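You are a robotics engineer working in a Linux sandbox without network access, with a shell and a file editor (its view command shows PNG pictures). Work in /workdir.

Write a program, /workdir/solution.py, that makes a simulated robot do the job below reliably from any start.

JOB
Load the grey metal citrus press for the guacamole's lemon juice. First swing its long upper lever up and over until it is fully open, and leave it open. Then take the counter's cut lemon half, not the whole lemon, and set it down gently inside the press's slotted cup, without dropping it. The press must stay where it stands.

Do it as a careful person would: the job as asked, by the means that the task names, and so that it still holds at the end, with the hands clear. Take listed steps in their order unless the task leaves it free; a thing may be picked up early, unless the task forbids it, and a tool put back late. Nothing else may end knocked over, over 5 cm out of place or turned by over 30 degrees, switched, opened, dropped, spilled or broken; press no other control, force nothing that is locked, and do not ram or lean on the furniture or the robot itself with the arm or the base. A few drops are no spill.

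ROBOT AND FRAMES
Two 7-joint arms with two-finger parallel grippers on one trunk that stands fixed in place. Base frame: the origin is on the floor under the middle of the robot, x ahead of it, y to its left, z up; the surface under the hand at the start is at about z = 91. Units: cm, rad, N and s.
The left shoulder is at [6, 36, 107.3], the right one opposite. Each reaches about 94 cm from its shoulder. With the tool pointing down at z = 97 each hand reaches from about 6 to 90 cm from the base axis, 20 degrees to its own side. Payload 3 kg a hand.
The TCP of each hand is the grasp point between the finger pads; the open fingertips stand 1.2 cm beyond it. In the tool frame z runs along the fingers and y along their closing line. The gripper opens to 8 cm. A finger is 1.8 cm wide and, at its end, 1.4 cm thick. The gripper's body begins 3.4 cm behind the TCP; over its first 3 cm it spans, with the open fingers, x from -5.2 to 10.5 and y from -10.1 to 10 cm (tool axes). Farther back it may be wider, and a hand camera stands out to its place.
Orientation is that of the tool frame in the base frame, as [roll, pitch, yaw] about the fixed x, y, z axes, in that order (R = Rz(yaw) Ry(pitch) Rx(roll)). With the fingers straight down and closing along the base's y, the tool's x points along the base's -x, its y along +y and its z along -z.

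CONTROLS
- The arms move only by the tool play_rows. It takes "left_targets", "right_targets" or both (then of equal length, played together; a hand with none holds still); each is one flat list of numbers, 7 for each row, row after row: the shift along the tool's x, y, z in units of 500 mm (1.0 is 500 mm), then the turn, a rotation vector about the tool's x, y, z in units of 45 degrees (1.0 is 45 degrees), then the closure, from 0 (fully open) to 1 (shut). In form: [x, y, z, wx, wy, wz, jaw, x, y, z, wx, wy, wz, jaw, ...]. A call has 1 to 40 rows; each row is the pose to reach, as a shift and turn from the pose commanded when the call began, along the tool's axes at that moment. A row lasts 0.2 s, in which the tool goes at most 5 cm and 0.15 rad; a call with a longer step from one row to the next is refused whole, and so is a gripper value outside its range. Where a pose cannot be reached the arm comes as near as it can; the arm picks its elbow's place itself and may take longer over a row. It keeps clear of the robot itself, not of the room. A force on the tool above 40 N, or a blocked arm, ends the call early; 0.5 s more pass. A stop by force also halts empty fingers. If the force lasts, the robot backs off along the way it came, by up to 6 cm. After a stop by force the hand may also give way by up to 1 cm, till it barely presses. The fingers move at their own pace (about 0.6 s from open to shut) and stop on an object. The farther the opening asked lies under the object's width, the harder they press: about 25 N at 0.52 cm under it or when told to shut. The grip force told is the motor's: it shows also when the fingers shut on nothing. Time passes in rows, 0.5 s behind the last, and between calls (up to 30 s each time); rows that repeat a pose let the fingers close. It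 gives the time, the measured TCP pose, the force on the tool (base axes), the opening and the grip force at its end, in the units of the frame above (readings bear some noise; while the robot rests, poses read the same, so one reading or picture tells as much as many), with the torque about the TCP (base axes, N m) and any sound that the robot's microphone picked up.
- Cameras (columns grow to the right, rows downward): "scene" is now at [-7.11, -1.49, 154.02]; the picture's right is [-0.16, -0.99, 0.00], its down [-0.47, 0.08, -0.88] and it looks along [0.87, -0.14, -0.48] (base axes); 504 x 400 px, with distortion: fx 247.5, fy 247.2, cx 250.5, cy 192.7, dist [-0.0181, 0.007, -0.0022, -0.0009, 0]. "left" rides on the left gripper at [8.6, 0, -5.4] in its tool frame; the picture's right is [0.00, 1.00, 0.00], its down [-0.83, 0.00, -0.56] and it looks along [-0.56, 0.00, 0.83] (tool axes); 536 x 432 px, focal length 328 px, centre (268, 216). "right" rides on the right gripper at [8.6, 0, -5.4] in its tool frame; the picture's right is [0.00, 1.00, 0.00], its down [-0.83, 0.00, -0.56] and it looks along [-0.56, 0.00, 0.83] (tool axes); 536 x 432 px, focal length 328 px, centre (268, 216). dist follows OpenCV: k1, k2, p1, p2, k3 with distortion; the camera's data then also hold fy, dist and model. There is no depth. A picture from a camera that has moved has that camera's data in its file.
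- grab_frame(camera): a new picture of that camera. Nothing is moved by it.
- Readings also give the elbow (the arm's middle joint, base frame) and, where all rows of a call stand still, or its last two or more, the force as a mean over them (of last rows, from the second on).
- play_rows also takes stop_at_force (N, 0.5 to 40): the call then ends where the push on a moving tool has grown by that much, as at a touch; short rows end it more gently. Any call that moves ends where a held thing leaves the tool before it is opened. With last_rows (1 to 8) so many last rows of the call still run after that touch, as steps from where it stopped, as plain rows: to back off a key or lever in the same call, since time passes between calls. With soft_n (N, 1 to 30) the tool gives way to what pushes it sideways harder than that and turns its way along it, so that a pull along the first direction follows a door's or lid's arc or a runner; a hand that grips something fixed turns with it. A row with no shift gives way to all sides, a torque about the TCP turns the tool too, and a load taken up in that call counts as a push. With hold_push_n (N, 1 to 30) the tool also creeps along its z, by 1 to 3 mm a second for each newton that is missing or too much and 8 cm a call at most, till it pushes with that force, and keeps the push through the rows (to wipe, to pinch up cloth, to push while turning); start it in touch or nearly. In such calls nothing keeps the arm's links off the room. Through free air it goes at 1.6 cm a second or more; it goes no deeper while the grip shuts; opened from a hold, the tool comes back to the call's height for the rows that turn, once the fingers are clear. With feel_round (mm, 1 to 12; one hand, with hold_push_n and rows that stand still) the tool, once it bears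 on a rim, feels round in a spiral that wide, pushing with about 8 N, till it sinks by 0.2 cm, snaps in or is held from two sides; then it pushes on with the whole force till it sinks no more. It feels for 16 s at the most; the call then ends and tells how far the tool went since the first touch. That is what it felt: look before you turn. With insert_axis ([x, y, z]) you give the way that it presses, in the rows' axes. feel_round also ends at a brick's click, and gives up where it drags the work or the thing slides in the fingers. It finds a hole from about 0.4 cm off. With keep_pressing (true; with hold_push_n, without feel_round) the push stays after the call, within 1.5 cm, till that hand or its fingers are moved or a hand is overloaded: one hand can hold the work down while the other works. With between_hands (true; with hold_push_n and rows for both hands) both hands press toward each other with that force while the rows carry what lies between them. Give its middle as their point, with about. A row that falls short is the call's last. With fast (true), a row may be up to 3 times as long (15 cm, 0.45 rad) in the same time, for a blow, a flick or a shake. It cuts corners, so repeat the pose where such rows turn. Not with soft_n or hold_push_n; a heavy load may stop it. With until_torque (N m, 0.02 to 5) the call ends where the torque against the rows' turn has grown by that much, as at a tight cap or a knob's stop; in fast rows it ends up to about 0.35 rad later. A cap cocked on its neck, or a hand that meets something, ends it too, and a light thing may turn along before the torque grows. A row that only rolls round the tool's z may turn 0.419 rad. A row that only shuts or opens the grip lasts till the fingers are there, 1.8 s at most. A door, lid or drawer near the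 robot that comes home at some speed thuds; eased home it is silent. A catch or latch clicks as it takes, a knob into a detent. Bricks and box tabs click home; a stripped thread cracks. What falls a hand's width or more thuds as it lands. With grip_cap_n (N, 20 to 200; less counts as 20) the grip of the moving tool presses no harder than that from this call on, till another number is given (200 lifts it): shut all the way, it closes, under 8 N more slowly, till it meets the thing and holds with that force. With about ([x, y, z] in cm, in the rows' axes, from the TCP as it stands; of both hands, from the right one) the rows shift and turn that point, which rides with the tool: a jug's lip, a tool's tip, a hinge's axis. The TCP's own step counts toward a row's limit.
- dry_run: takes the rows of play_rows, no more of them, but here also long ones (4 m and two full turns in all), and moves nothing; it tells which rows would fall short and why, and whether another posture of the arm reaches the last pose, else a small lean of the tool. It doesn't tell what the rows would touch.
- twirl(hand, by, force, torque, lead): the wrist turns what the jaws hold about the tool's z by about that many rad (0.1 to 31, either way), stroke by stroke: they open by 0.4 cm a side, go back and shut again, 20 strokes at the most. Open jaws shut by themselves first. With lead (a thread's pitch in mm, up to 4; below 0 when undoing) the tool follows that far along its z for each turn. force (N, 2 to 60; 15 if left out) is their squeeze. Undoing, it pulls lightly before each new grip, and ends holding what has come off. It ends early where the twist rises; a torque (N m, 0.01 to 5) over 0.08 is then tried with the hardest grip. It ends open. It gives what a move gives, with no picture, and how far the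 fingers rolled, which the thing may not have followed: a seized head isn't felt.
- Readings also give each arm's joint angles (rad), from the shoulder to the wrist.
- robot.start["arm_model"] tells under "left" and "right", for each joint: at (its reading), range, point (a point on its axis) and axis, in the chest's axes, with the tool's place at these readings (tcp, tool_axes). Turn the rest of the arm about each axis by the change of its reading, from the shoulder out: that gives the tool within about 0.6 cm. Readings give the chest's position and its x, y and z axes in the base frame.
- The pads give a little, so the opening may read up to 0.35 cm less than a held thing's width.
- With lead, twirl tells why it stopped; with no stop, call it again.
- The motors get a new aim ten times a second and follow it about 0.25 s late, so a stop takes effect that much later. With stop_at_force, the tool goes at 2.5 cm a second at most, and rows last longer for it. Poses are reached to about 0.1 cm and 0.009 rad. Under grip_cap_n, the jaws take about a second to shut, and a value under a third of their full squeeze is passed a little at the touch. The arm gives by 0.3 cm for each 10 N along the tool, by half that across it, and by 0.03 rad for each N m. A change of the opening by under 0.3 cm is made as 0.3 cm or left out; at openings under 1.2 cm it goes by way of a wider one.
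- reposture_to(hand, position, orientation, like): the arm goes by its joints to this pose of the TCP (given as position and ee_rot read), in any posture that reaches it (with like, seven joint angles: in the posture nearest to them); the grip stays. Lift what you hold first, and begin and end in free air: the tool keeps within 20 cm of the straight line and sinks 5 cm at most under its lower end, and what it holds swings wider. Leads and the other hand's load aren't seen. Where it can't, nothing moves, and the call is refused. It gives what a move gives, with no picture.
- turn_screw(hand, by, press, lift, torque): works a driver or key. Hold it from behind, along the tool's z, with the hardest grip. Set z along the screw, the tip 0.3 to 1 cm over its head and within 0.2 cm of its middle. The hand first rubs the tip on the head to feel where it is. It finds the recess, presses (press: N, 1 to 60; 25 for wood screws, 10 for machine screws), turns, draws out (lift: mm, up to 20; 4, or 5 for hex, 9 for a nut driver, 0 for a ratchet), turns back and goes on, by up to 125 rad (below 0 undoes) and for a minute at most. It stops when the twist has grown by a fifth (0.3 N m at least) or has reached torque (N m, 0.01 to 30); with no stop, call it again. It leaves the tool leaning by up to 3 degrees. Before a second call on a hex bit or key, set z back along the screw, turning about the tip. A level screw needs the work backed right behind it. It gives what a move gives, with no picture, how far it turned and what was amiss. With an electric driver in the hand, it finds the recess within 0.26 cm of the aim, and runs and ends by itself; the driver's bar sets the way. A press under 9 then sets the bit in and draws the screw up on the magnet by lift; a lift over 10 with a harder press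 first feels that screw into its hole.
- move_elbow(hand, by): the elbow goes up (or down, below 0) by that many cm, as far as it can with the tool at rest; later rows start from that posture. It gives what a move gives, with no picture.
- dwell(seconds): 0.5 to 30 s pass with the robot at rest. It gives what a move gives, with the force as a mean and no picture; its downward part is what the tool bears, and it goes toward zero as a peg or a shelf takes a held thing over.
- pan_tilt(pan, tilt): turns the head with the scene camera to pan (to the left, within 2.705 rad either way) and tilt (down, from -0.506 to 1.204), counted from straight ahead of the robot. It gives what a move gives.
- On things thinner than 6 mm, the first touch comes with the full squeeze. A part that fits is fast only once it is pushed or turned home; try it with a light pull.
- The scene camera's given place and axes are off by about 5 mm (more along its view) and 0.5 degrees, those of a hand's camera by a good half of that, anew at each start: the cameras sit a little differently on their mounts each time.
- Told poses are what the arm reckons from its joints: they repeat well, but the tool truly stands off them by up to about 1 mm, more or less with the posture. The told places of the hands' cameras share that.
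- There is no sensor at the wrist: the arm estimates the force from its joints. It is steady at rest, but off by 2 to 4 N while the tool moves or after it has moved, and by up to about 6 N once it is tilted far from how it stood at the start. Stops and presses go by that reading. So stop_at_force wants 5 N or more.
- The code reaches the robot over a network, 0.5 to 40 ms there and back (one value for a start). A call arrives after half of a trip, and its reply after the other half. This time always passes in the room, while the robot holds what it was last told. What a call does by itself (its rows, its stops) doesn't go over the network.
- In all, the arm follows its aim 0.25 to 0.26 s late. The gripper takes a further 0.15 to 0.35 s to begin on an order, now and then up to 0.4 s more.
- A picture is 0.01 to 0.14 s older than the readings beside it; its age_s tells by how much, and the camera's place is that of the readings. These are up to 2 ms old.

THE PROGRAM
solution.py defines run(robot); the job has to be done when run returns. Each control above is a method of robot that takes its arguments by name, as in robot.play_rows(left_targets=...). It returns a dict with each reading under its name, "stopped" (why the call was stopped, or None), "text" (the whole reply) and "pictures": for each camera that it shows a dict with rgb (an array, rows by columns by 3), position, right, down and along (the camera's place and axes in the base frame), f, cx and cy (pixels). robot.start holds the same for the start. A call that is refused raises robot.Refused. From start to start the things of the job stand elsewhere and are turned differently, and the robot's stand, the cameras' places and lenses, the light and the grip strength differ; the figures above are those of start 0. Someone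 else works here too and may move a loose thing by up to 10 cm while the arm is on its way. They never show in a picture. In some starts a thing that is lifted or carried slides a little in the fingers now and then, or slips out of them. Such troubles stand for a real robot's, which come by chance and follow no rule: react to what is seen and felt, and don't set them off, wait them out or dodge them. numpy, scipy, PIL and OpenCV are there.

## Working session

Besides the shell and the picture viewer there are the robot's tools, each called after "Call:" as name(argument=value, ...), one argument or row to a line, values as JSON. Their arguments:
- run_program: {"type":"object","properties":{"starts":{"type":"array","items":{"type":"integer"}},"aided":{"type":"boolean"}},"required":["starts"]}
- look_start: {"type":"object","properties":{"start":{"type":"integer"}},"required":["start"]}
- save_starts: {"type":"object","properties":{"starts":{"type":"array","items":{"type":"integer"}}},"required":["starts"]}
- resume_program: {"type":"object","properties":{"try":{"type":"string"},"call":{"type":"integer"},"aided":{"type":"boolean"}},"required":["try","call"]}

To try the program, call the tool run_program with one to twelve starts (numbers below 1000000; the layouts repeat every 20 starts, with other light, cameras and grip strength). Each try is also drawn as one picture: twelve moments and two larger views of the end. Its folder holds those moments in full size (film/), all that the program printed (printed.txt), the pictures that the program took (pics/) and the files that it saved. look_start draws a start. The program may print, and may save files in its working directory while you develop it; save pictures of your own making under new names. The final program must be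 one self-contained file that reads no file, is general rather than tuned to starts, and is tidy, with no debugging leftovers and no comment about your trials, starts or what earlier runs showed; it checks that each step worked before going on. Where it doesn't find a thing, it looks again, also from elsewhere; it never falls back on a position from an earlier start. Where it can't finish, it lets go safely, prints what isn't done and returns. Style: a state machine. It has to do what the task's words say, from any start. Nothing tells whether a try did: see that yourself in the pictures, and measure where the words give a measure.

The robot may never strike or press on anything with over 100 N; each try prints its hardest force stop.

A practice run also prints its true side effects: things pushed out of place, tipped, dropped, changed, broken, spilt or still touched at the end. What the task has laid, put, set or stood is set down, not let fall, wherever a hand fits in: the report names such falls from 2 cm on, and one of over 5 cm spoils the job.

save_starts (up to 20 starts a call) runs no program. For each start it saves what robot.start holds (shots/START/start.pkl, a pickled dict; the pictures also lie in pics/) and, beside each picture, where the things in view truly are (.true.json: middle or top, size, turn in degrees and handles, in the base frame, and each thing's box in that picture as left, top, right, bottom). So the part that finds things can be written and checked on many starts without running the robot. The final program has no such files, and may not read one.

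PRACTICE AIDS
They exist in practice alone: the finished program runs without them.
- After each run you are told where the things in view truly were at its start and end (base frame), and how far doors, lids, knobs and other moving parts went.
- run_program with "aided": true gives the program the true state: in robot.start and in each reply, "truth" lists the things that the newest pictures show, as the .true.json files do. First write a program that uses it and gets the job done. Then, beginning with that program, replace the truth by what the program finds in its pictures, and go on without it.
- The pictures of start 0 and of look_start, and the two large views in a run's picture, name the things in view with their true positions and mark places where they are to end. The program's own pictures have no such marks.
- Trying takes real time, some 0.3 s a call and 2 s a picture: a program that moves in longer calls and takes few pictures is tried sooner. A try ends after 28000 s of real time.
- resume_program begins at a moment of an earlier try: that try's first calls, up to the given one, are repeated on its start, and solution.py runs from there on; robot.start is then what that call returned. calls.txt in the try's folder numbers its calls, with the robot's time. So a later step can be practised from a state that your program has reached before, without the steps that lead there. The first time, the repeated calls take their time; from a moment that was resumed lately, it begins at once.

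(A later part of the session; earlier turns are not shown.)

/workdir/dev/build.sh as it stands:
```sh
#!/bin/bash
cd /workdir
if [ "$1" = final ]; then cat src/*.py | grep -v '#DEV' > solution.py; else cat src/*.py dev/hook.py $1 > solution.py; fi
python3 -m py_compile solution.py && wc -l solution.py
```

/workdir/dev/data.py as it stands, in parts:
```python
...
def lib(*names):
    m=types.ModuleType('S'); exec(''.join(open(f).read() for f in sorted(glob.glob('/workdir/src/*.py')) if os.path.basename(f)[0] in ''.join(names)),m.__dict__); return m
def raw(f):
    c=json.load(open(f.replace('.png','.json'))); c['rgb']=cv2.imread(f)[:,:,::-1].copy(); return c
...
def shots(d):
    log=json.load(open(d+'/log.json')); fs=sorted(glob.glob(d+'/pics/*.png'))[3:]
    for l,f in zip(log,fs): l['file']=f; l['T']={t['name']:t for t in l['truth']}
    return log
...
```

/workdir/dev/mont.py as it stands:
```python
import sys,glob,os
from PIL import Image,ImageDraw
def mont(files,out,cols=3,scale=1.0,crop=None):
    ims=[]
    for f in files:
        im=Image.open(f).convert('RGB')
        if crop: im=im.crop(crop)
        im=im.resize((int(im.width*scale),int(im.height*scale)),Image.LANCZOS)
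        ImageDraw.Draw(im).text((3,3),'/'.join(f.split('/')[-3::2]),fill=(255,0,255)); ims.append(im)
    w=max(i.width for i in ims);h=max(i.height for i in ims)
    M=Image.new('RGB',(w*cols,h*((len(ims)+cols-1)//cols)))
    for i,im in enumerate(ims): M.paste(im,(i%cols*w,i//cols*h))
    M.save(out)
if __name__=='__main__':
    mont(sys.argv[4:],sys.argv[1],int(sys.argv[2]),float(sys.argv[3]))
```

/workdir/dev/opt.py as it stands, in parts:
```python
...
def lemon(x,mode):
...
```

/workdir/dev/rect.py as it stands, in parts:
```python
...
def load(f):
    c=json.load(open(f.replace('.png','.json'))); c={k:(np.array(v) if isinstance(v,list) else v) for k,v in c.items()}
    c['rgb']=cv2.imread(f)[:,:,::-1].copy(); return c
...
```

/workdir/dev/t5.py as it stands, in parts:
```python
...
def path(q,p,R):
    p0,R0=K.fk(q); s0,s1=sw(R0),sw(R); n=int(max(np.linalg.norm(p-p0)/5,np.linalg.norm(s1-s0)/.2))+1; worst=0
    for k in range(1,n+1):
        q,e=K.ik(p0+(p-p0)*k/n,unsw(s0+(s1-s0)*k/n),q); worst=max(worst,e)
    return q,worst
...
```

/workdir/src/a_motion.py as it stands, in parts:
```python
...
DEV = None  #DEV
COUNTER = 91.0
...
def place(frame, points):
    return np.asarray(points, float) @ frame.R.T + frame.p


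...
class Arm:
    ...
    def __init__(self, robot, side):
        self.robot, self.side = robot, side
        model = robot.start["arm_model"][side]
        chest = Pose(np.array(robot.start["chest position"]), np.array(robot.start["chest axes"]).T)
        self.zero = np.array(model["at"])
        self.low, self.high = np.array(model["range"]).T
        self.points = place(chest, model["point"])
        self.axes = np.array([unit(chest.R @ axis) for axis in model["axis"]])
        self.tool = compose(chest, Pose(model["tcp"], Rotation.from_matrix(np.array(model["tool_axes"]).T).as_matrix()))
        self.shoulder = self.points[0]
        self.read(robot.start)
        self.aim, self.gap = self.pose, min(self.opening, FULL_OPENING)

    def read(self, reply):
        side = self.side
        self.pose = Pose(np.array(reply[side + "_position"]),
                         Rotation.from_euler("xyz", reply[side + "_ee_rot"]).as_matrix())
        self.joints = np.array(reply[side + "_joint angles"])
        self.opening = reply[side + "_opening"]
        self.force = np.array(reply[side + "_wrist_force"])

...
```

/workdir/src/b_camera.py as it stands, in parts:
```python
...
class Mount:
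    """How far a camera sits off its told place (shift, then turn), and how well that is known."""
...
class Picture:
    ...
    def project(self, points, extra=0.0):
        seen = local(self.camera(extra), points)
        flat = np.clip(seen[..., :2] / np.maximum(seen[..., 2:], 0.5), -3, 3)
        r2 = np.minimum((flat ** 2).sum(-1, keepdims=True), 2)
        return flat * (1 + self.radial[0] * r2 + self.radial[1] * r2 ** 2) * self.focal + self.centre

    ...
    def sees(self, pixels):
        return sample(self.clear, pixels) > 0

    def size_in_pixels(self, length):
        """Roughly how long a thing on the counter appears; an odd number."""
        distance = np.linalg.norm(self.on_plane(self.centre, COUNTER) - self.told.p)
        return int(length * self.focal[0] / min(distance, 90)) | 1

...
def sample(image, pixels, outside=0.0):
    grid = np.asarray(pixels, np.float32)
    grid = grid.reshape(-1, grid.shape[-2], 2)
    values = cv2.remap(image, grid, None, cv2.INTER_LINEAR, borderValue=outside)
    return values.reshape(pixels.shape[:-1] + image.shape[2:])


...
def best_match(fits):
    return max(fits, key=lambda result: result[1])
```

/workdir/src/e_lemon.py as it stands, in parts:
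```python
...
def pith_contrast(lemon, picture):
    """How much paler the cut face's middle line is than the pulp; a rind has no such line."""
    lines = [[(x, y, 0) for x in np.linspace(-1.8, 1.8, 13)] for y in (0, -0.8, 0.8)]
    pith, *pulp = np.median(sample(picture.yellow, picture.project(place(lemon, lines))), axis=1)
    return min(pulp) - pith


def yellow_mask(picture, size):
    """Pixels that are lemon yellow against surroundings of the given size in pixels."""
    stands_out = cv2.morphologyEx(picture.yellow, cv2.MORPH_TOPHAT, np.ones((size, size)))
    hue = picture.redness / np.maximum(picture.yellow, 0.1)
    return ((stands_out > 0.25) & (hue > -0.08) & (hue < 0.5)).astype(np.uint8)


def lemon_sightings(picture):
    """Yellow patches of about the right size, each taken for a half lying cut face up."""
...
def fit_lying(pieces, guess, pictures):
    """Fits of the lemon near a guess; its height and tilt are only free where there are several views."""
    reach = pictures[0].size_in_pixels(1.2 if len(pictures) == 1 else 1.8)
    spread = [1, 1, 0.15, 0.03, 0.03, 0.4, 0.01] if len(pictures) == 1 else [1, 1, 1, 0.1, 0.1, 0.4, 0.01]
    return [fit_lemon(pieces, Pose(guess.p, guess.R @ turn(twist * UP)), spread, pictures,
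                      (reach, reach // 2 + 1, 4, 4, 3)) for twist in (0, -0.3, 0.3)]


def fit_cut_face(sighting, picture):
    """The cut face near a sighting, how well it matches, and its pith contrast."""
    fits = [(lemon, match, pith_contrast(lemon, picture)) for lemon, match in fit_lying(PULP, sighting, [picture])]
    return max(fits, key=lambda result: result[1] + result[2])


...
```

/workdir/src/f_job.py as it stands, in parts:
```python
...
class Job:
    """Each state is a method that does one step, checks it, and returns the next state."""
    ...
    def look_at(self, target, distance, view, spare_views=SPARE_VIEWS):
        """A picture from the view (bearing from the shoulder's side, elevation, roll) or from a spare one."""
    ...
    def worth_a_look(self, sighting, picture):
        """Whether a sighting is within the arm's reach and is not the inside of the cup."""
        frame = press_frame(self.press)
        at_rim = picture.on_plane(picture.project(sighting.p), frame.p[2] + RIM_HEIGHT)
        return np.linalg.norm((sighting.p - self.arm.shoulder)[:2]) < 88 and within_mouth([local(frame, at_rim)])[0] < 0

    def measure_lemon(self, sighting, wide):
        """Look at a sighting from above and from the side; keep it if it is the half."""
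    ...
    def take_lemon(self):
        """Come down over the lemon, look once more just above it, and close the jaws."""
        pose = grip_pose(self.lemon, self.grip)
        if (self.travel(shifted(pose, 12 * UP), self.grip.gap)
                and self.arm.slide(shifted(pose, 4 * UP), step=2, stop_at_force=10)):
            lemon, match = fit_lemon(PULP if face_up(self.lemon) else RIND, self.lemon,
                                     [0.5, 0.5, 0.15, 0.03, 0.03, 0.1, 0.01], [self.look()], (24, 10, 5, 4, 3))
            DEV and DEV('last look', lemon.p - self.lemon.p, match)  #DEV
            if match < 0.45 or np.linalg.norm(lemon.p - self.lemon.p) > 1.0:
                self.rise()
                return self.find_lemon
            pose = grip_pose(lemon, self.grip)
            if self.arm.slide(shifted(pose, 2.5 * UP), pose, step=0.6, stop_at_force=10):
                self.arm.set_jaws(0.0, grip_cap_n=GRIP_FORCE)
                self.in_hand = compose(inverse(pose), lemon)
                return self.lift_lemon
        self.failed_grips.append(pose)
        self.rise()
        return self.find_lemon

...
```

Call:
run_program(
  starts=[15,1,5,10],
  aided=true,
)

```text
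start 15: the program ran to its end; ended at 214 s after 107 calls; force stops 0; side effects: none; picture: runs/019_start15/film.png
truly, at the start (base frame, cm): citrus press lever middle [82.4, -1.5, 99.4], turned to 143.0 degrees (shut 143.0, open 0.0); lemon half middle [69.9, -7.7, 92.6]
truly, at the end (base frame, cm): citrus press lever middle [78.2, -9.5, 104.0], turned to -0.0 degrees (shut 143.0, open 0.0); lemon half middle [80.3, -4.2, 96.4]; citrus press cup top [81.4, -3.7, 93.6], turned -118.0 degrees; pepper mill head middle [30.0, -50.0, 105.3], turned to 0.0 degrees (shut 0.0, open 360.0); potato masher middle [58.0, 32.0, 94.0], turned 95.0 degrees; slotted strainer middle [82.3, -2.3, 96.2], turned -118.0 degrees; citrus press middle [84.3, 1.8, 96.0], turned -118.0 degrees; peeled avocado half middle [70.8, -19.7, 92.9]
truly, parts that move: citrus press lever turns from 143 (shut) to 0 (open) degrees: 143 at the start, -0 to 143 on the way, -0 at the end; pepper mill head turns from 0 (shut) to 360 (open) degrees: 0 at the start, 0 to 0 on the way, 0 at the end

start 1: the program ran to its end; ended at 225 s after 109 calls; force stops 0; side effects: none; picture: runs/019_start1/film.png
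truly, at the start (base frame, cm): citrus press lever middle [82.4, -1.6, 99.4], turned to 143.0 degrees (shut 143.0, open 0.0); lemon half middle [69.1, 4.9, 92.6]; peeled avocado half middle [71.9, -23.5, 95.0]; peeled avocado half middle [67.4, -26.4, 92.9]; green chilli piece middle [73.3, -28.6, 95.4]; tomato piece middle [74.0, -29.0, 96.0]; tomato piece middle [73.7, -27.6, 95.4]; tomato piece middle [74.5, -26.2, 95.5]; tomato piece middle [73.3, -30.1, 95.4]; peeled avocado half middle [70.8, -19.7, 92.9]; green chilli piece middle [74.6, -30.7, 96.0]; tomato piece middle [75.6, -29.8, 96.3]; tomato piece middle [75.4, -27.7, 95.8]; avocado chunk middle [71.7, -27.9, 93.7]; tomato piece middle [76.6, -28.4, 96.2]; tomato piece middle [76.0, -31.3, 96.5]
truly, at the end (base frame, cm): citrus press lever middle [78.2, -9.5, 104.0], turned to -0.0 degrees (shut 143.0, open 0.0); lemon half middle [80.8, -4.6, 96.7]; citrus press cup top [81.3, -3.7, 93.6], turned -118.0 degrees; potato masher middle [58.0, 32.0, 94.0], turned 95.0 degrees; slotted strainer middle [82.3, -2.3, 96.2], turned -118.0 degrees; citrus press middle [84.3, 1.8, 96.0], turned -118.0 degrees; peeled avocado half middle [70.8, -19.7, 92.9]
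truly, parts that move: citrus press lever turns from 143 (shut) to 0 (open) degrees: 143 at the start, -0 to 143 on the way, -0 at the end; pepper mill head turns from 0 (shut) to 360 (open) degrees: 0 at the start, 0 to 0 on the way, 0 at the end

start 5: the program ran to its end; ended at 217 s after 106 calls; force stops 0; side effects: none; picture: runs/019_start5/film.png
truly, at the start (base frame, cm): citrus press lever middle [82.4, -6.5, 99.4], turned to 143.0 degrees (shut 143.0, open 0.0); lemon half middle [55.0, 6.5, 92.6]; citrus press cup top [81.3, -8.7, 93.6], turned -117.0 degrees; potato masher middle [58.0, 27.0, 94.0], turned 95.0 degrees; fork middle [66.5, 26.0, 92.1], turned 88.0 degrees; shot glass middle [64.0, 48.0, 94.0], turned -90.0 degrees
truly, at the end (base frame, cm): citrus press lever middle [78.2, -14.5, 104.0], turned to -0.0 degrees (shut 143.0, open 0.0); lemon half middle [80.3, -9.2, 96.5]; citrus press cup top [81.3, -8.7, 93.6], turned -118.0 degrees; potato masher middle [58.0, 27.0, 94.0], turned 95.0 degrees; fork middle [66.5, 26.0, 92.1], turned 88.0 degrees; slotted strainer middle [82.3, -7.3, 96.2], turned -118.0 degrees; citrus press middle [84.3, -3.2, 96.0], turned -118.0 degrees
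truly, parts that move: citrus press lever turns from 143 (shut) to 0 (open) degrees: 143 at the start, -0 to 143 on the way, -0 at the end; pepper mill head turns from 0 (shut) to 360 (open) degrees: 0 at the start, 0 to 0 on the way, 0 at the end

start 10: the program ran to its end; ended at 157 s after 79 calls; force stops 0; side effects: none; picture: runs/019_start10/film.png
truly, at the start (base frame, cm): citrus press lever middle [82.4, -1.6, 99.4], turned to 143.0 degrees (shut 143.0, open 0.0); lemon half middle [63.6, -4.8, 92.6]; potato masher middle [58.0, 32.0, 94.0], turned 95.0 degrees; peeled avocado half middle [71.9, -23.5, 95.0]; peeled avocado half middle [67.4, -26.4, 92.9]; peeled avocado half middle [70.8, -19.7, 92.9]; green chilli piece middle [73.3, -28.6, 95.4]; tomato piece middle [74.0, -29.0, 96.0]; tomato piece middle [73.7, -27.6, 95.4]; tomato piece middle [74.5, -26.2, 95.5]; tomato piece middle [73.3, -30.1, 95.4]; avocado chunk middle [71.7, -27.9, 93.7]; green chilli piece middle [74.6, -30.7, 96.0]; tomato piece middle [75.4, -27.7, 95.8]; tomato piece middle [75.6, -29.8, 96.3]; pepper mill head middle [30.0, -50.0, 105.3], turned to 0.0 degrees (shut 0.0, open 360.0)
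truly, at the end (base frame, cm): citrus press lever middle [78.2, -9.5, 104.0], turned to -0.0 degrees (shut 143.0, open 0.0); lemon half middle [81.5, -3.8, 95.9]; citrus press cup top [81.3, -3.7, 93.6], turned -118.0 degrees; pepper mill head middle [30.0, -50.0, 105.3], turned to 0.0 degrees (shut 0.0, open 360.0); potato masher middle [58.0, 32.0, 94.0], turned 95.0 degrees; slotted strainer middle [82.2, -2.3, 96.2], turned -117.0 degrees; citrus press middle [84.2, 1.8, 96.0], turned -118.0 degrees; peeled avocado half middle [70.7, -19.8, 92.9]
truly, parts that move: citrus press lever turns from 143 (shut) to 0 (open) degrees: 143 at the start, -0 to 143 on the way, -0 at the end; pepper mill head turns from 0 (shut) to 360 (open) degrees: 0 at the start, 0 to 0 on the way, 0 at the end
```

```bash
cd /workdir; for d in runs/019_*; do echo == $d; cat $d/printed.txt; grep -E 'STATE|INJECT|last look|stayed|route|SHORT|search|press \[' $d/dev.txt | grep -v PIC | sed -n '/take_lemon/,$p' | cut -c7-90 | sed 's/STATE //' | tr '\n' ';'; echo; done
```

```text
== runs/019_start1
take_lemon;INJECT move [0.23 -5.14 0.00];last look [-0.43 1.15 0.03] 0.07;find_lemon;choose_grip;take_lemon;last look [0.06 -0.02 -0.04] 0.95;lift_lemon;carry_lemon;INJECT press [0.23 -5.33 0.00];stayed [-1.00 -0.30 0.00 -0.00 0.00] 0.25 1.07;set_aside;inspect_press;find_press;search (([80.20 -6.15 91.00 1.07 2.50] 0.85) ([74.67 -20.83 91.00 1.07 2.50] 0.38) (;press [80.03 -6.10 91.00 1.07 2.49] (0.83 0.83 0.83) [0.30 -0.15 -0.12 0.00 0.00 -0.;inspect_press;find_lemon;choose_grip;take_lemon;last look [-0.09 0.08 -0.09] 0.97;lift_lemon;carry_lemon;stayed [0.06 0.06 0.00 0.01 0.00] 0.67 0.17;lower_lemon;release_lemon;inspect_press;withdraw;
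== runs/019_start10
take_lemon;INJECT move [-0.30 -1.54 0.00];last look [0.01 0.92 0.05] 0.53;lift_lemon;carry_lemon;INJECT press [-0.38 -1.96 0.00];stayed [-0.11 0.31 -0.00 0.01 0.00] 0.35 0.42;set_aside;inspect_press;find_lemon;choose_grip;take_lemon;last look [0.02 0.02 -0.05] 0.93;lift_lemon;carry_lemon;stayed [0.01 0.12 0.00 0.00 0.00] 0.68 0.17;lower_lemon;release_lemon;inspect_press;withdraw;
== runs/019_start15
take_lemon;INJECT move [-3.09 -0.78 0.00];last look [0.86 0.45 0.02] 0.26;find_lemon;choose_grip;take_lemon;last look [-0.10 -0.01 -0.05] 0.97;lift_lemon;carry_lemon;INJECT press [-3.40 -0.86 0.00];route 109.00 0.47 True -0.44 1.63;stayed [1.00 0.28 -0.00 0.02 -0.00] 0.15 1.26;set_aside;inspect_press;find_press;search (([80.18 -6.34 91.00 1.08 2.50] 0.87) ([74.82 -18.44 91.00 0.86 2.50] 0.45) (;press [80.03 -6.17 91.24 1.08 2.49] (0.81 0.81 0.81) [0.13 -0.52 -0.01 0.00 -0.00 0.;inspect_press;find_lemon;choose_grip;take_lemon;last look [-0.05 0.04 0.05] 0.99;lift_lemon;carry_lemon;stayed [-0.08 0.34 -0.00 0.01 -0.00] 0.69 0.48;lower_lemon;release_lemon;inspect_press;withdraw;
== runs/019_start5
take_lemon;INJECT move [0.89 5.83 0.00];last look [-0.15 -0.13 0.00] 0.05;find_lemon;choose_grip;take_lemon;last look [0.10 0.10 -0.02] 0.96;lift_lemon;carry_lemon;INJECT press [0.91 5.97 0.00];stayed [0.38 -1.02 0.00 -0.03 -0.00] 0.17 1.51;set_aside;inspect_press;find_press;search (([79.99 -11.41 91.00 1.06 2.50] 0.81) ([94.74 -40.88 91.00 3.34 2.50] 0.39) ;press [79.88 -11.30 91.11 1.06 2.49] (0.79 0.79 0.79) [0.17 0.07 0.24 0.00 0.00 -0.0;inspect_press;find_lemon;choose_grip;take_lemon;last look [0.04 0.17 -0.01] 0.96;lift_lemon;carry_lemon;stayed [0.28 -0.00 0.00 0.00 0.00] 0.62 0.29;lower_lemon;release_lemon;inspect_press;withdraw;
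```

```bash
cd /workdir; grep -h 'last look' runs/01[5-9]_*/dev.txt | sed 's/.*last look//' | sort -k4 -n | awk '{printf "%s %s %s %s; ", $1,$2,$3,$4}'; echo; grep -h -B8 'last look' runs/016_*/dev.txt | grep -E 'face (up|down)|last look' | cut -c7-80 | grep -A1 'face down' | grep -B1 'last look'; python3 - <<'E'
import json,glob
for s in range(20):
    for f in glob.glob(f'/workdir/shots/{s}/pics/*scene.true.json')+glob.glob(f'/workdir/shots/{s}/*scene*.true.json'):
        T=json.load(open(f)); T=T if isinstance(T,list) else T.get('things',T)
        print(s,[(t['name'],t.get('centre'),t.get('top_z')) for t in T if 'lemon' in t['name'] and 'half' not in t['name']],end=' ')
E
```

```text
[-0.15 -0.13 0.00] 0.05; [-0.43 1.15 0.03] 0.07; [0.86 0.45 0.02] 0.26; [0.01 0.92 0.05] 0.53; [0.42 -0.21 -0.03] 0.58; [-0.11 0.02 0.41] 0.67; [-0.04 0.05 0.16] 0.92; [-0.04 -0.01 0.16] 0.93; [0.02 0.02 -0.05] 0.93; [-0.12 -0.01 0.22] 0.94; [0.01 0.01 -0.09] 0.95; [0.02 -0.04 -0.07] 0.95; [0.06 -0.02 -0.04] 0.95; [-0.01 0.05 -0.07] 0.96; [-0.01 0.05 -0.11] 0.96; [-0.02 -0.01 0.00] 0.96; [0.04 0.17 -0.01] 0.96; [0.10 0.10 -0.02] 0.96; [-0.01 0.02 -0.03] 0.97; [-0.05 0.05 -0.04] 0.97; [-0.07 0.03 0.00] 0.97; [-0.07 0.04 -0.01] 0.97; [-0.09 0.08 -0.09] 0.97; [-0.10 -0.01 -0.05] 0.97; [0.00 0.05 -0.03] 0.97; [0.03 0.06 -0.09] 0.97; [0.04 -0.04 -0.02] 0.97; [-0.00 0.03 -0.04] 0.98; [-0.02 0.01 0.00] 0.98; [-0.05 0.03 0.02] 0.98; [-0.06 0.16 0.03] 0.98; [-0.07 -0.09 -0.06] 0.98; [-0.07 0.22 0.02] 0.98; [-0.08 0.03 -0.05] 0.98; [-0.08 0.13 -0.00] 0.98; [0.00 -0.01 -0.09] 0.98; [0.00 -0.04 -0.05] 0.98; [0.01 0.00 -0.05] 0.98; [0.03 -0.00 -0.06] 0.98; [-0.05 0.04 0.05] 0.99; 
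0 [] 1 [] 2 [] 3 [] 4 [] 5 [] 6 [] 7 [] 8 [] 9 [] 10 [] 11 [] 12 [] 13 [] 14 [] 15 [] 16 [] 17 [] 18 [] 19 [] 
```

```bash
cd /workdir; for f in $(grep -lE 'last look.* 0\.(58|67|92|93|94)$' runs/01[5-9]_*/dev.txt); do echo $f; grep -E 'face (up|down)|last look|chosen' $f | cut -c7-90 | grep -B3 -E 'last look.* 0\.(58|67|92|93|94)$' | tr '\n' ';'; echo; done; grep -l '"lemon"' shots/*/pics/*.true.json | head -3; grep -rhoE '"name": "[^"]*lemon[^"]*"' shots/*/ runs/01[5-9]*/log.json | sort | uniq -c
```

```text
runs/015_start138/dev.txt
chosen (240 68 0.00 8.00) 16.98;last look [0.03 -0.00 -0.06] 0.98;chosen (180 46 1.70 7.00) 1.00;last look [-0.11 0.02 0.41] 0.67;
runs/016_start0/dev.txt
chosen (0 46 1.70 7.00) 0.00;last look [0.04 -0.04 -0.02] 0.97;chosen (40 46 0.00 8.00) 16.57;last look [-0.12 -0.01 0.22] 0.94;chosen (0 46 1.70 7.00) 0.00;last look [-0.04 -0.01 0.16] 0.93;
runs/016_start6/dev.txt
chosen (180 46 1.70 7.00) 0.18;last look [-0.02 -0.01 0.00] 0.96;chosen (0 46 1.70 7.00) 0.00;last look [0.42 -0.21 -0.03] 0.58;chosen (0 46 1.70 7.00) 0.00;last look [-0.04 0.05 0.16] 0.92;
runs/019_start10/dev.txt
face down [56.60 -11.60 92.42] 22.63 0.64;face up [56.67 -11.73 93.49] 20.76 0.74 0.27 [-0.17 0.09 0.21] 0.62;chosen (0 46 1.70 7.00) 0.00;last look [0.02 0.02 -0.05] 0.93;
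    590 "name": "lemon half"
      7 "name": "lemon"
```

```bash
cd /workdir; grep -rh -A12 '"name": "lemon"' shots/*/ | head -5 | cut -c1-300; python3 - <<'E'
import json,glob
for f in glob.glob('/workdir/runs/01[5-9]*/log.json'):
    for l in json.load(open(f)):
        for t in l['truth']:
            if t['name']=='lemon': print(f,t['centre'],t.get('top_z'))
f='src/f_job.py'; s=open(f).read()
s=s.replace('''            if match < 0.45 or np.linalg.norm(lemon.p - self.lemon.p) > 1.0:
''','''            needed = max(0.45, 0.85 - 0.1 * self.visits["take_lemon"])
            if match < needed or np.linalg.norm(lemon.p - self.lemon.p) > 1.0:
''')
open(f,'w').write(s)
E
cat > /tmp/whole.py <<'E'

def _whole(self):
    for x, y in ((80, 45), (64, 28), (64, -24), (44, 2)):
        wide = self.look_at(np.array([x, y, COUNTER]), 46, (0, 72, 120))
        if not wide: DEV('no view'); continue
        for s in lemon_sightings(wide):
            l, m, p = fit_cut_face(s, wide)
            DEV('SEEN', s.p, m, p, self.worth_a_look(s, wide))
            if self.worth_a_look(s, wide) and not any(np.linalg.norm(s.p - q) < 3 for q in _seen):
                _seen.append(s.p); DEV('VERDICT', self.measure_lemon(s, wide))
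    return None
_seen = []
Job.open_lever = _whole
E
dev/build.sh /tmp/whole.py
```

```text
/workdir/runs/019_start5/log.json [90.0, 47.0, 94.9] None
/workdir/runs/017_start12/log.json [90.0, 52.0, 94.9] None
/workdir/runs/017_start12/log.json [90.0, 52.0, 94.9] None
/workdir/runs/017_start12/log.json [90.0, 52.0, 94.9] None
/workdir/runs/017_start12/log.json [90.0, 52.0, 94.9] None
/workdir/runs/017_start12/log.json [90.0, 52.0, 94.9] None
/workdir/runs/017_start138/log.json [90.0, 52.0, 94.9] None
1201 solution.py
```

Call:
run_program(
  starts=[0,5,3],
  aided=true,
)

```text
start 0: the program ran to its end; ended at 53 s after 30 calls; force stops 0; side effects: none; picture: runs/020_start0/film.png
truly, at the start (base frame, cm): citrus press lever middle [82.4, -1.6, 99.4], turned to 143.0 degrees (shut 143.0, open 0.0); lemon half middle [57.8, 3.7, 92.6]; peeled avocado half middle [71.9, -23.5, 95.0]; peeled avocado half middle [67.4, -26.4, 92.9]; green chilli piece middle [73.3, -28.6, 95.4]; tomato piece middle [74.0, -29.0, 96.0]; tomato piece middle [73.7, -27.6, 95.4]; tomato piece middle [74.5, -26.2, 95.5]; tomato piece middle [73.3, -30.1, 95.4]; peeled avocado half middle [70.8, -19.7, 92.9]; green chilli piece middle [74.6, -30.7, 96.0]; tomato piece middle [75.6, -29.8, 96.3]; tomato piece middle [75.4, -27.7, 95.8]; avocado chunk middle [71.7, -27.9, 93.7]; tomato piece middle [76.6, -28.4, 96.2]; tomato piece middle [76.0, -31.3, 96.5]
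truly, at the end (base frame, cm): citrus press lever middle [82.4, -1.6, 99.4], turned to 143.0 degrees (shut 143.0, open 0.0); lemon half middle [57.8, 3.7, 92.6]; citrus press cup top [81.3, -3.7, 93.6], turned -117.0 degrees; pepper mill head middle [30.0, -50.0, 105.3], turned to 0.0 degrees (shut 0.0, open 360.0)
truly, parts that move: citrus press lever turns from 143 (shut) to 0 (open) degrees: 143 at the start, 143 to 143 on the way, 143 at the end; pepper mill head turns from 0 (shut) to 360 (open) degrees: 0 at the start, 0 to 0 on the way, 0 at the end

start 5: the program ran to its end; ended at 54 s after 30 calls; force stops 0; side effects: none; picture: runs/020_start5/film.png
truly, at the start (base frame, cm): citrus press lever middle [82.4, -6.5, 99.4], turned to 143.0 degrees (shut 143.0, open 0.0); lemon half middle [55.0, 6.5, 92.6]; citrus press cup top [81.3, -8.7, 93.6], turned -117.0 degrees; potato masher middle [58.0, 27.0, 94.0], turned 95.0 degrees; fork middle [66.5, 26.0, 92.1], turned 88.0 degrees; shot glass middle [64.0, 48.0, 94.0], turned -90.0 degrees
truly, at the end (base frame, cm): citrus press lever middle [82.4, -6.5, 99.4], turned to 143.0 degrees (shut 143.0, open 0.0); lemon half middle [55.0, 6.5, 92.6]; citrus press cup top [81.3, -8.7, 93.6], turned -117.0 degrees; potato masher middle [58.0, 27.0, 94.0], turned 95.0 degrees
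truly, parts that move: citrus press lever turns from 143 (shut) to 0 (open) degrees: 143 at the start, 143 to 143 on the way, 143 at the end

start 3: the program ran to its end; ended at 53 s after 29 calls; force stops 0; side effects: none; picture: runs/020_start3/film.png
truly, at the start (base frame, cm): citrus press lever middle [82.4, 3.4, 99.4], turned to 143.0 degrees (shut 143.0, open 0.0); lemon half middle [46.8, 25.6, 92.6]
truly, at the end (base frame, cm): citrus press lever middle [82.4, 3.4, 99.4], turned to 143.0 degrees (shut 143.0, open 0.0); lemon half middle [46.8, 25.6, 92.6]; citrus press cup top [81.3, 1.3, 93.6], turned -117.0 degrees; pepper mill head middle [30.0, -45.0, 105.3], turned to 0.0 degrees (shut 0.0, open 360.0)
truly, parts that move: citrus press lever turns from 143 (shut) to 0 (open) degrees: 143 at the start, 143 to 143 on the way, 143 at the end; pepper mill head turns from 0 (shut) to 360 (open) degrees: 0 at the start, 0 to 0 on the way, 0 at the end
```

```bash
cd /workdir; for d in runs/020_*; do echo == $d; grep -E 'SEEN|VERDICT|face |no view|no route|SHORT' $d/dev.txt | cut -c7-110; done
```

```text
== runs/020_start0
SEEN [91.11 52.09 93.50] 0.68 0.06 True
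face down [89.93 52.17 93.45] -77.87 0.55
face up [91.14 50.61 93.52] -43.87 0.57 0.26 [-0.83 0.27 2.61] 0.49
VERDICT True
SEEN [57.62 4.10 93.50] 0.96 0.34 True
face down [57.64 3.69 92.59] 81.60 0.60
face up [57.87 3.68 93.48] 82.05 0.88 0.33 [-0.11 0.09 0.12] 0.54
VERDICT True
SEEN [57.62 3.20 93.50] 0.99 0.52 True
SEEN [81.14 -25.81 93.50] 0.47 0.04 False
SEEN [57.33 3.98 93.50] 0.51 0.17 True
SEEN [82.85 -26.44 93.50] 0.62 -0.10 False
== runs/020_start3
SEEN [91.17 57.14 93.50] 0.65 0.07 True
face down [90.43 55.88 95.04] -43.05 0.58
face up [89.42 56.98 93.50] -69.26 0.73 0.01 [0.01 -0.44 1.85] 0.39
VERDICT False
SEEN [82.98 -7.97 93.50] 0.09 -0.01 False
SEEN [46.78 25.70 93.50] 1.00 0.44 True
no route [33.07 25.18 106.93]
no route [34.66 32.05 106.93]
face down [46.63 25.50 92.64] 16.05 0.81
face up [46.87 25.53 93.48] 18.52 0.98 0.37 [-0.10 -0.01 0.03] 0.78
VERDICT True
SEEN [92.76 -3.39 93.50] 0.03 -0.01 False
SEEN [56.05 -43.80 93.50] 0.37 -0.01 False
SEEN [80.98 -20.77 93.50] 0.60 -0.04 False
SEEN [53.84 -41.25 93.50] 0.67 -0.05 False
SEEN [46.52 25.27 93.50] 0.99 0.49 True
SEEN [81.81 -21.94 93.50] 0.68 -0.08 False
== runs/020_start5
SEEN [91.08 46.65 93.50] 0.61 0.08 True
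face down [89.94 47.15 93.27] -80.87 0.56
face up [90.91 45.50 93.52] -40.45 0.54 0.34 [-0.71 0.34 2.49] 0.48
VERDICT True
SEEN [54.45 6.99 93.50] 0.92 0.34 True
face down [54.90 6.32 92.30] -62.48 0.56
face up [55.01 6.35 93.48] -77.18 0.84 0.32 [-0.11 0.22 0.05] 0.46
VERDICT True
SEEN [91.18 46.39 93.50] 0.51 -0.04 True
SEEN [80.93 -31.23 93.50] 0.47 -0.00 False
SEEN [54.56 6.76 93.50] 0.58 0.19 True
SEEN [93.19 -35.60 93.50] 0.32 -0.03 False
```

```bash
cd /workdir/dev; python3 - <<'E'
from data import *
from mont import mont
fs=[]
for s in (0,5,3):
    L=shots(f'../runs/020_start{s}')
    fs+= [L[5]['file'],L[6]['file']]
L=shots('../runs/017_start138'); fs+=[L[7]['file'],L[8]['file'],L[9]['file']]
mont(fs,'/tmp/a.png',3,0.95)
E
```

```text
(no output)
```

View /tmp/a.png

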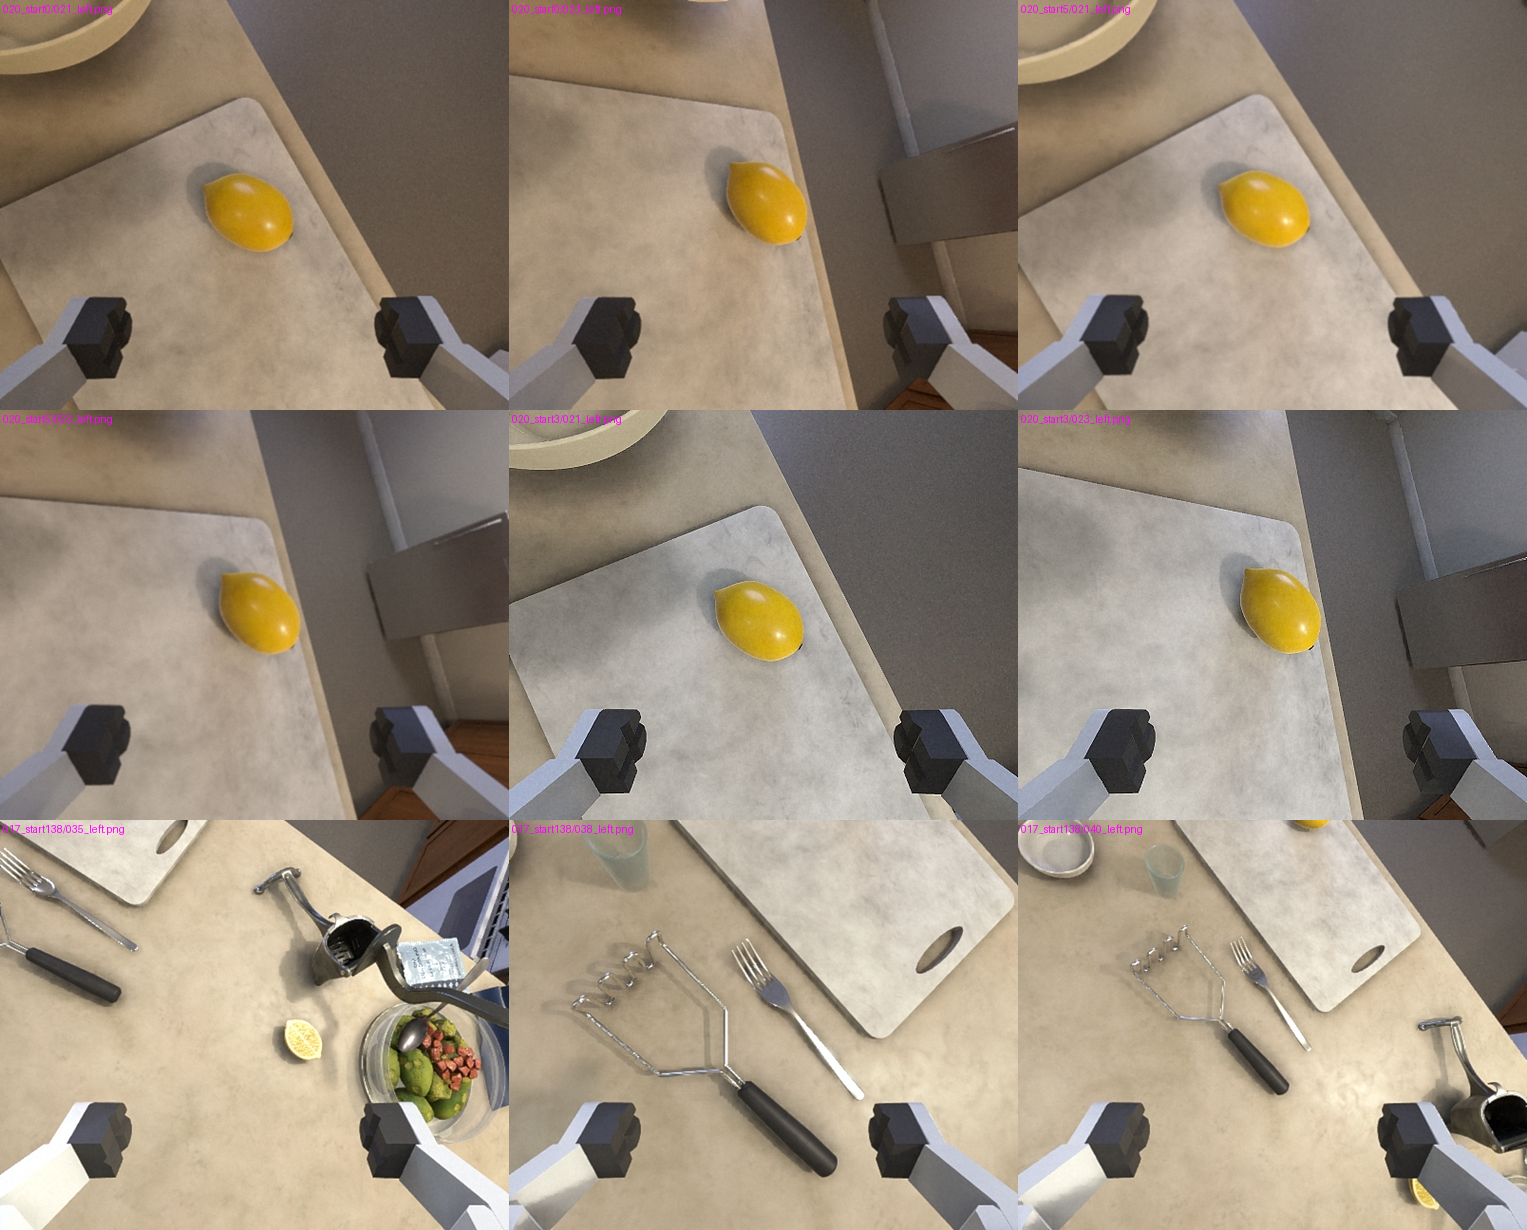

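```bash
cd /workdir/dev; cat > t46.py <<'E'
from data import *
S=lib('abcde')
W=[];P=[]
for d in sorted(glob.glob('../runs/0[12]*_*')):
    if not os.path.exists(d+'/log.json') or d[8:11]<'011': continue
    L=shots(d)
    for i,l in enumerate(L):
        if l['cam']!='left' or l.get('in_hand'): continue
        c=json.load(open(l['file'].replace('.png','.json'))); pos=np.array(c['position']); al=np.array(c['along'])
        for name in ('lemon half','lemon'):
            if name not in l['T']: continue
            t=np.array(l['T'][name]['centre'])
            if t[2]>93.5 and name!='lemon': continue
            dist=np.linalg.norm(t-pos); off=np.linalg.norm(np.cross(t-pos,al)); el=math.degrees(math.asin(-al[2]))
            if abs(el-72)<1.5 and pos[2]>130 and name=='lemon half': W.append((l,t))
            if abs(el-78)<1.5 and off<3.5 and dist<31 and i+1<len(L):
                c2=json.load(open(L[i+1]['file'].replace('.png','.json')))
                if 45<math.degrees(math.asin(-c2['along'][2]))<60: P.append((name,l,L[i+1],t))
pickle.dump((W,P),open('lem.pkl','wb')); print(len(W),len(P))
for l,t in W:
    mt=S.Mount(); mt.error=np.array(l['mount']); p=S.Picture(raw(l['file']),mt,l['gap'])
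    px=p.project(t+[0,0,.9])
    if not all(p.sees(p.project(t+np.array([[3,0,1],[-3,0,1],[0,3,1],[0,-3,1]])))): continue
    if not any(np.linalg.norm((s.p-t)[:2])<3 for s in S.lemon_sightings(p)):
        size=p.size_in_pixels(10); so=cv2.morphologyEx(p.yellow, cv2.MORPH_TOPHAT, np.ones((size, size))); x,y=px.astype(int)
        hue=p.redness/np.maximum(p.yellow,.1); sl=(slice(y-8,y+9),slice(x-8,x+9))
        print('miss',l['file'][8:],t,np.percentile(so[sl],[10,50,90]).round(2),np.percentile(hue[sl],[10,50,90]).round(2),p.rgb[sl].mean((0,1)).round())
E
python3 t46.py
```

```text
135 55
miss 017_start138/pics/035_left.png [67.2 -5.3 92.6] [0.09 0.22 0.33] [0.05 0.13 0.18] [250. 237. 162.]
```

```bash
cd /workdir/dev; cat > t47.py <<'E'
from data import *
src=''.join(open(f).read() for f in sorted(glob.glob('/workdir/src/[a-e]*.py'))).replace('stands_out > 0.25','stands_out > TH')
S=types.ModuleType('S'); exec(src,S.__dict__)
W,P=pickle.load(open('lem.pkl','rb'))
items=W if sys.argv[1]=='w' else [(l,t) for n,l,l2,t in P if n=='lemon half']
ths=[.08,.12,.15,.18,.21,.25,.3,.35,.45]; hit=[];fa=[]
for l,t in items:
    mt=S.Mount(); mt.error=np.array(l['mount']); p=S.Picture(raw(l['file']),mt,l['gap'])
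    if not all(p.sees(p.project(t+np.array([[3,0,1],[-3,0,1],[0,3,1],[0,-3,1]])))): continue
    h=[];f=[]
    for S.TH in ths:
        ss=S.lemon_sightings(p); d=[np.linalg.norm((s.p-t)[:2]) for s in ss]; h.append(any(x<1.8 for x in d)); f.append(sum(x>1.8 for x in d))
    hit.append(h);fa.append(f)
print(len(hit),ths); print('miss',(~np.array(hit)).sum(0)); print('false',np.mean(fa,0).round(2))
E
(python3 t47.py w > /tmp/o1 & python3 t47.py c > /tmp/o2; wait; cat /tmp/o1 /tmp/o2)
cat > t48.py <<'E'
from data import *
S=lib('abcde')
W,P=pickle.load(open('lem.pkl','rb'))
def line(lemon,picture,off):
    lines=[[(x,y,0) for x in np.linspace(-1.8,1.8,13)] for y in (0,-off,off)]
    v=S.sample(picture.yellow,picture.project(S.place(lemon,lines))); c=np.minimum(v[1],v[2])-v[0]
    return np.percentile(c,25)
for n,l,l2,t in P[int(sys.argv[1])::2]:
    mt=S.Mount(); mt.error=np.array(l['mount']); ps=[S.Picture(raw(k['file']),mt,k['gap']) for k in (l,l2)]
    s=min(S.lemon_sightings(ps[0]),key=lambda s:np.linalg.norm(s.p-t))
    lem,m,pith=S.fit_cut_face(s,ps[0])
    both,mb=S.best_match(S.fit_lying(S.PULP,lem,ps))
    ring=[(3.1*math.cos(a),2.32*math.sin(a),0) for a in np.linspace(0,6.28,40)]; pulp=[(2.2*math.cos(a),1.6*math.sin(a),0) for a in np.linspace(0,6.28,40)]
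    print(n[-4:],l['file'][8:22],'m %.2f pith %.2f line %.2f %.2f | both %.2f h %.2f pith %.2f %.2f'%(m,pith,line(lem,ps[0],.8),line(lem,ps[0],.45),mb,both.p[2]-93.5,S.pith_contrast(both,ps[0]),S.pith_contrast(both,ps[1])))
E
(python3 t48.py 0 > /tmp/o1 & python3 t48.py 1 > /tmp/o2; wait; cat /tmp/o1 /tmp/o2 | sort -k4 -n | head -24; echo; cat /tmp/o1 /tmp/o2 | sort -k8 -n | head -12)
```

```text
117 [0.08, 0.12, 0.15, 0.18, 0.21, 0.25, 0.3, 0.35, 0.45]
miss [ 5  3  1  1  0  1 17 39 61]
false [1.34 1.38 0.9  1.38 1.92 1.7  1.03 0.57 0.49]
52 [0.08, 0.12, 0.15, 0.18, 0.21, 0.25, 0.3, 0.35, 0.45]
miss [ 5  1  0  0  0  0  0  0 10]
false [1.04 0.85 1.17 1.12 0.92 0.81 0.42 0.35 0.25]
emon 020_start5/pic m 0.54 pith 0.34 line 0.08 -0.03 | both 0.57 h 2.75 pith -0.00 0.10
emon 020_start0/pic m 0.57 pith 0.26 line 0.12 -0.21 | both 0.63 h 2.92 pith 0.06 0.12
half 016_start9/pic m 0.72 pith -0.24 line -0.58 -0.45 | both 0.63 h -0.95 pith -0.26 -0.20
emon 020_start3/pic m 0.73 pith 0.01 line -0.16 -0.10 | both 0.53 h 2.10 pith 0.00 -0.11
half 016_start9/pic m 0.73 pith -0.21 line -0.64 -0.43 | both 0.69 h -1.24 pith -0.34 -0.18
half 016_start9/pic m 0.73 pith -0.22 line -0.77 -0.47 | both 0.66 h -0.80 pith -0.31 -0.28
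half 016_start9/pic m 0.73 pith -0.27 line -0.70 -0.46 | both 0.65 h -1.21 pith -0.30 -0.29
half 019_start10/pi m 0.74 pith 0.27 line 0.17 0.19 | both 0.77 h 0.00 pith 0.25 0.23
half 016_start9/pic m 0.75 pith -0.18 line -0.75 -0.49 | both 0.66 h -0.98 pith -0.25 -0.27
half 016_start9/pic m 0.75 pith -0.25 line -0.68 -0.41 | both 0.64 h -1.24 pith -0.32 -0.22
half 016_start9/pic m 0.77 pith -0.25 line -0.71 -0.44 | both 0.67 h -1.21 pith -0.33 -0.27
half 016_start9/pic m 0.77 pith -0.25 line -0.74 -0.42 | both 0.66 h -0.89 pith -0.30 -0.34
half 016_start138/p m 0.78 pith 0.26 line 0.23 0.21 | both 0.60 h -1.36 pith 0.24 -0.19
half 016_start9/pic m 0.78 pith -0.11 line -0.67 -0.41 | both 0.68 h -1.01 pith -0.21 -0.23
half 015_start138/p m 0.80 pith 0.27 line 0.23 0.18 | both 0.79 h -0.00 pith 0.24 0.25
half 016_start138/p m 0.80 pith 0.28 line 0.22 0.19 | both 0.79 h -0.06 pith 0.28 0.24
half 019_start5/pic m 0.81 pith 0.27 line 0.24 0.26 | both 0.59 h -1.17 pith 0.27 -0.13
half 017_start138/p m 0.84 pith 0.28 line 0.26 0.20 | both 0.81 h -0.01 pith 0.29 0.25
half 019_start10/pi m 0.84 pith 0.29 line 0.24 0.20 | both 0.83 h 0.00 pith 0.29 0.24
half 020_start5/pic m 0.84 pith 0.32 line 0.28 0.27 | both 0.65 h -0.17 pith 0.32 0.15
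half 019_start1/pic m 0.85 pith 0.27 line 0.21 0.22 | both 0.64 h -1.35 pith 0.26 -0.15
half 019_start5/pic m 0.85 pith 0.34 line 0.31 0.28 | both 0.64 h 0.07 pith 0.34 0.15
half 016_start7/pic m 0.87 pith 0.29 line 0.27 0.24 | both 0.79 h -0.08 pith 0.27 0.21
half 019_start5/pic m 0.87 pith 0.35 line 0.30 0.27 | both 0.65 h 0.03 pith 0.35 0.14

half 016_start0/pic m 0.97 pith -0.34 line -0.85 -0.57 | both 0.72 h -1.10 pith -0.17 -0.37
half 016_start9/pic m 0.73 pith -0.22 line -0.77 -0.47 | both 0.66 h -0.80 pith -0.31 -0.28
half 016_start9/pic m 0.75 pith -0.18 line -0.75 -0.49 | both 0.66 h -0.98 pith -0.25 -0.27
half 016_start9/pic m 0.77 pith -0.25 line -0.74 -0.42 | both 0.66 h -0.89 pith -0.30 -0.34
half 016_start6/pic m 0.95 pith -0.27 line -0.72 -0.44 | both 0.72 h -1.25 pith -0.22 -0.31
half 016_start9/pic m 0.77 pith -0.25 line -0.71 -0.44 | both 0.67 h -1.21 pith -0.33 -0.27
half 016_start9/pic m 0.73 pith -0.27 line -0.70 -0.46 | both 0.65 h -1.21 pith -0.30 -0.29
half 016_start9/pic m 0.75 pith -0.25 line -0.68 -0.41 | both 0.64 h -1.24 pith -0.32 -0.22
half 016_start9/pic m 0.78 pith -0.11 line -0.67 -0.41 | both 0.68 h -1.01 pith -0.21 -0.23
half 016_start9/pic m 0.73 pith -0.21 line -0.64 -0.43 | both 0.69 h -1.24 pith -0.34 -0.18
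half 016_start9/pic m 0.72 pith -0.24 line -0.58 -0.45 | both 0.63 h -0.95 pith -0.26 -0.20
half 016_start0/pic m 0.88 pith -0.05 line -0.32 -0.45 | both 0.79 h -1.56 pith -0.16 -0.16
```

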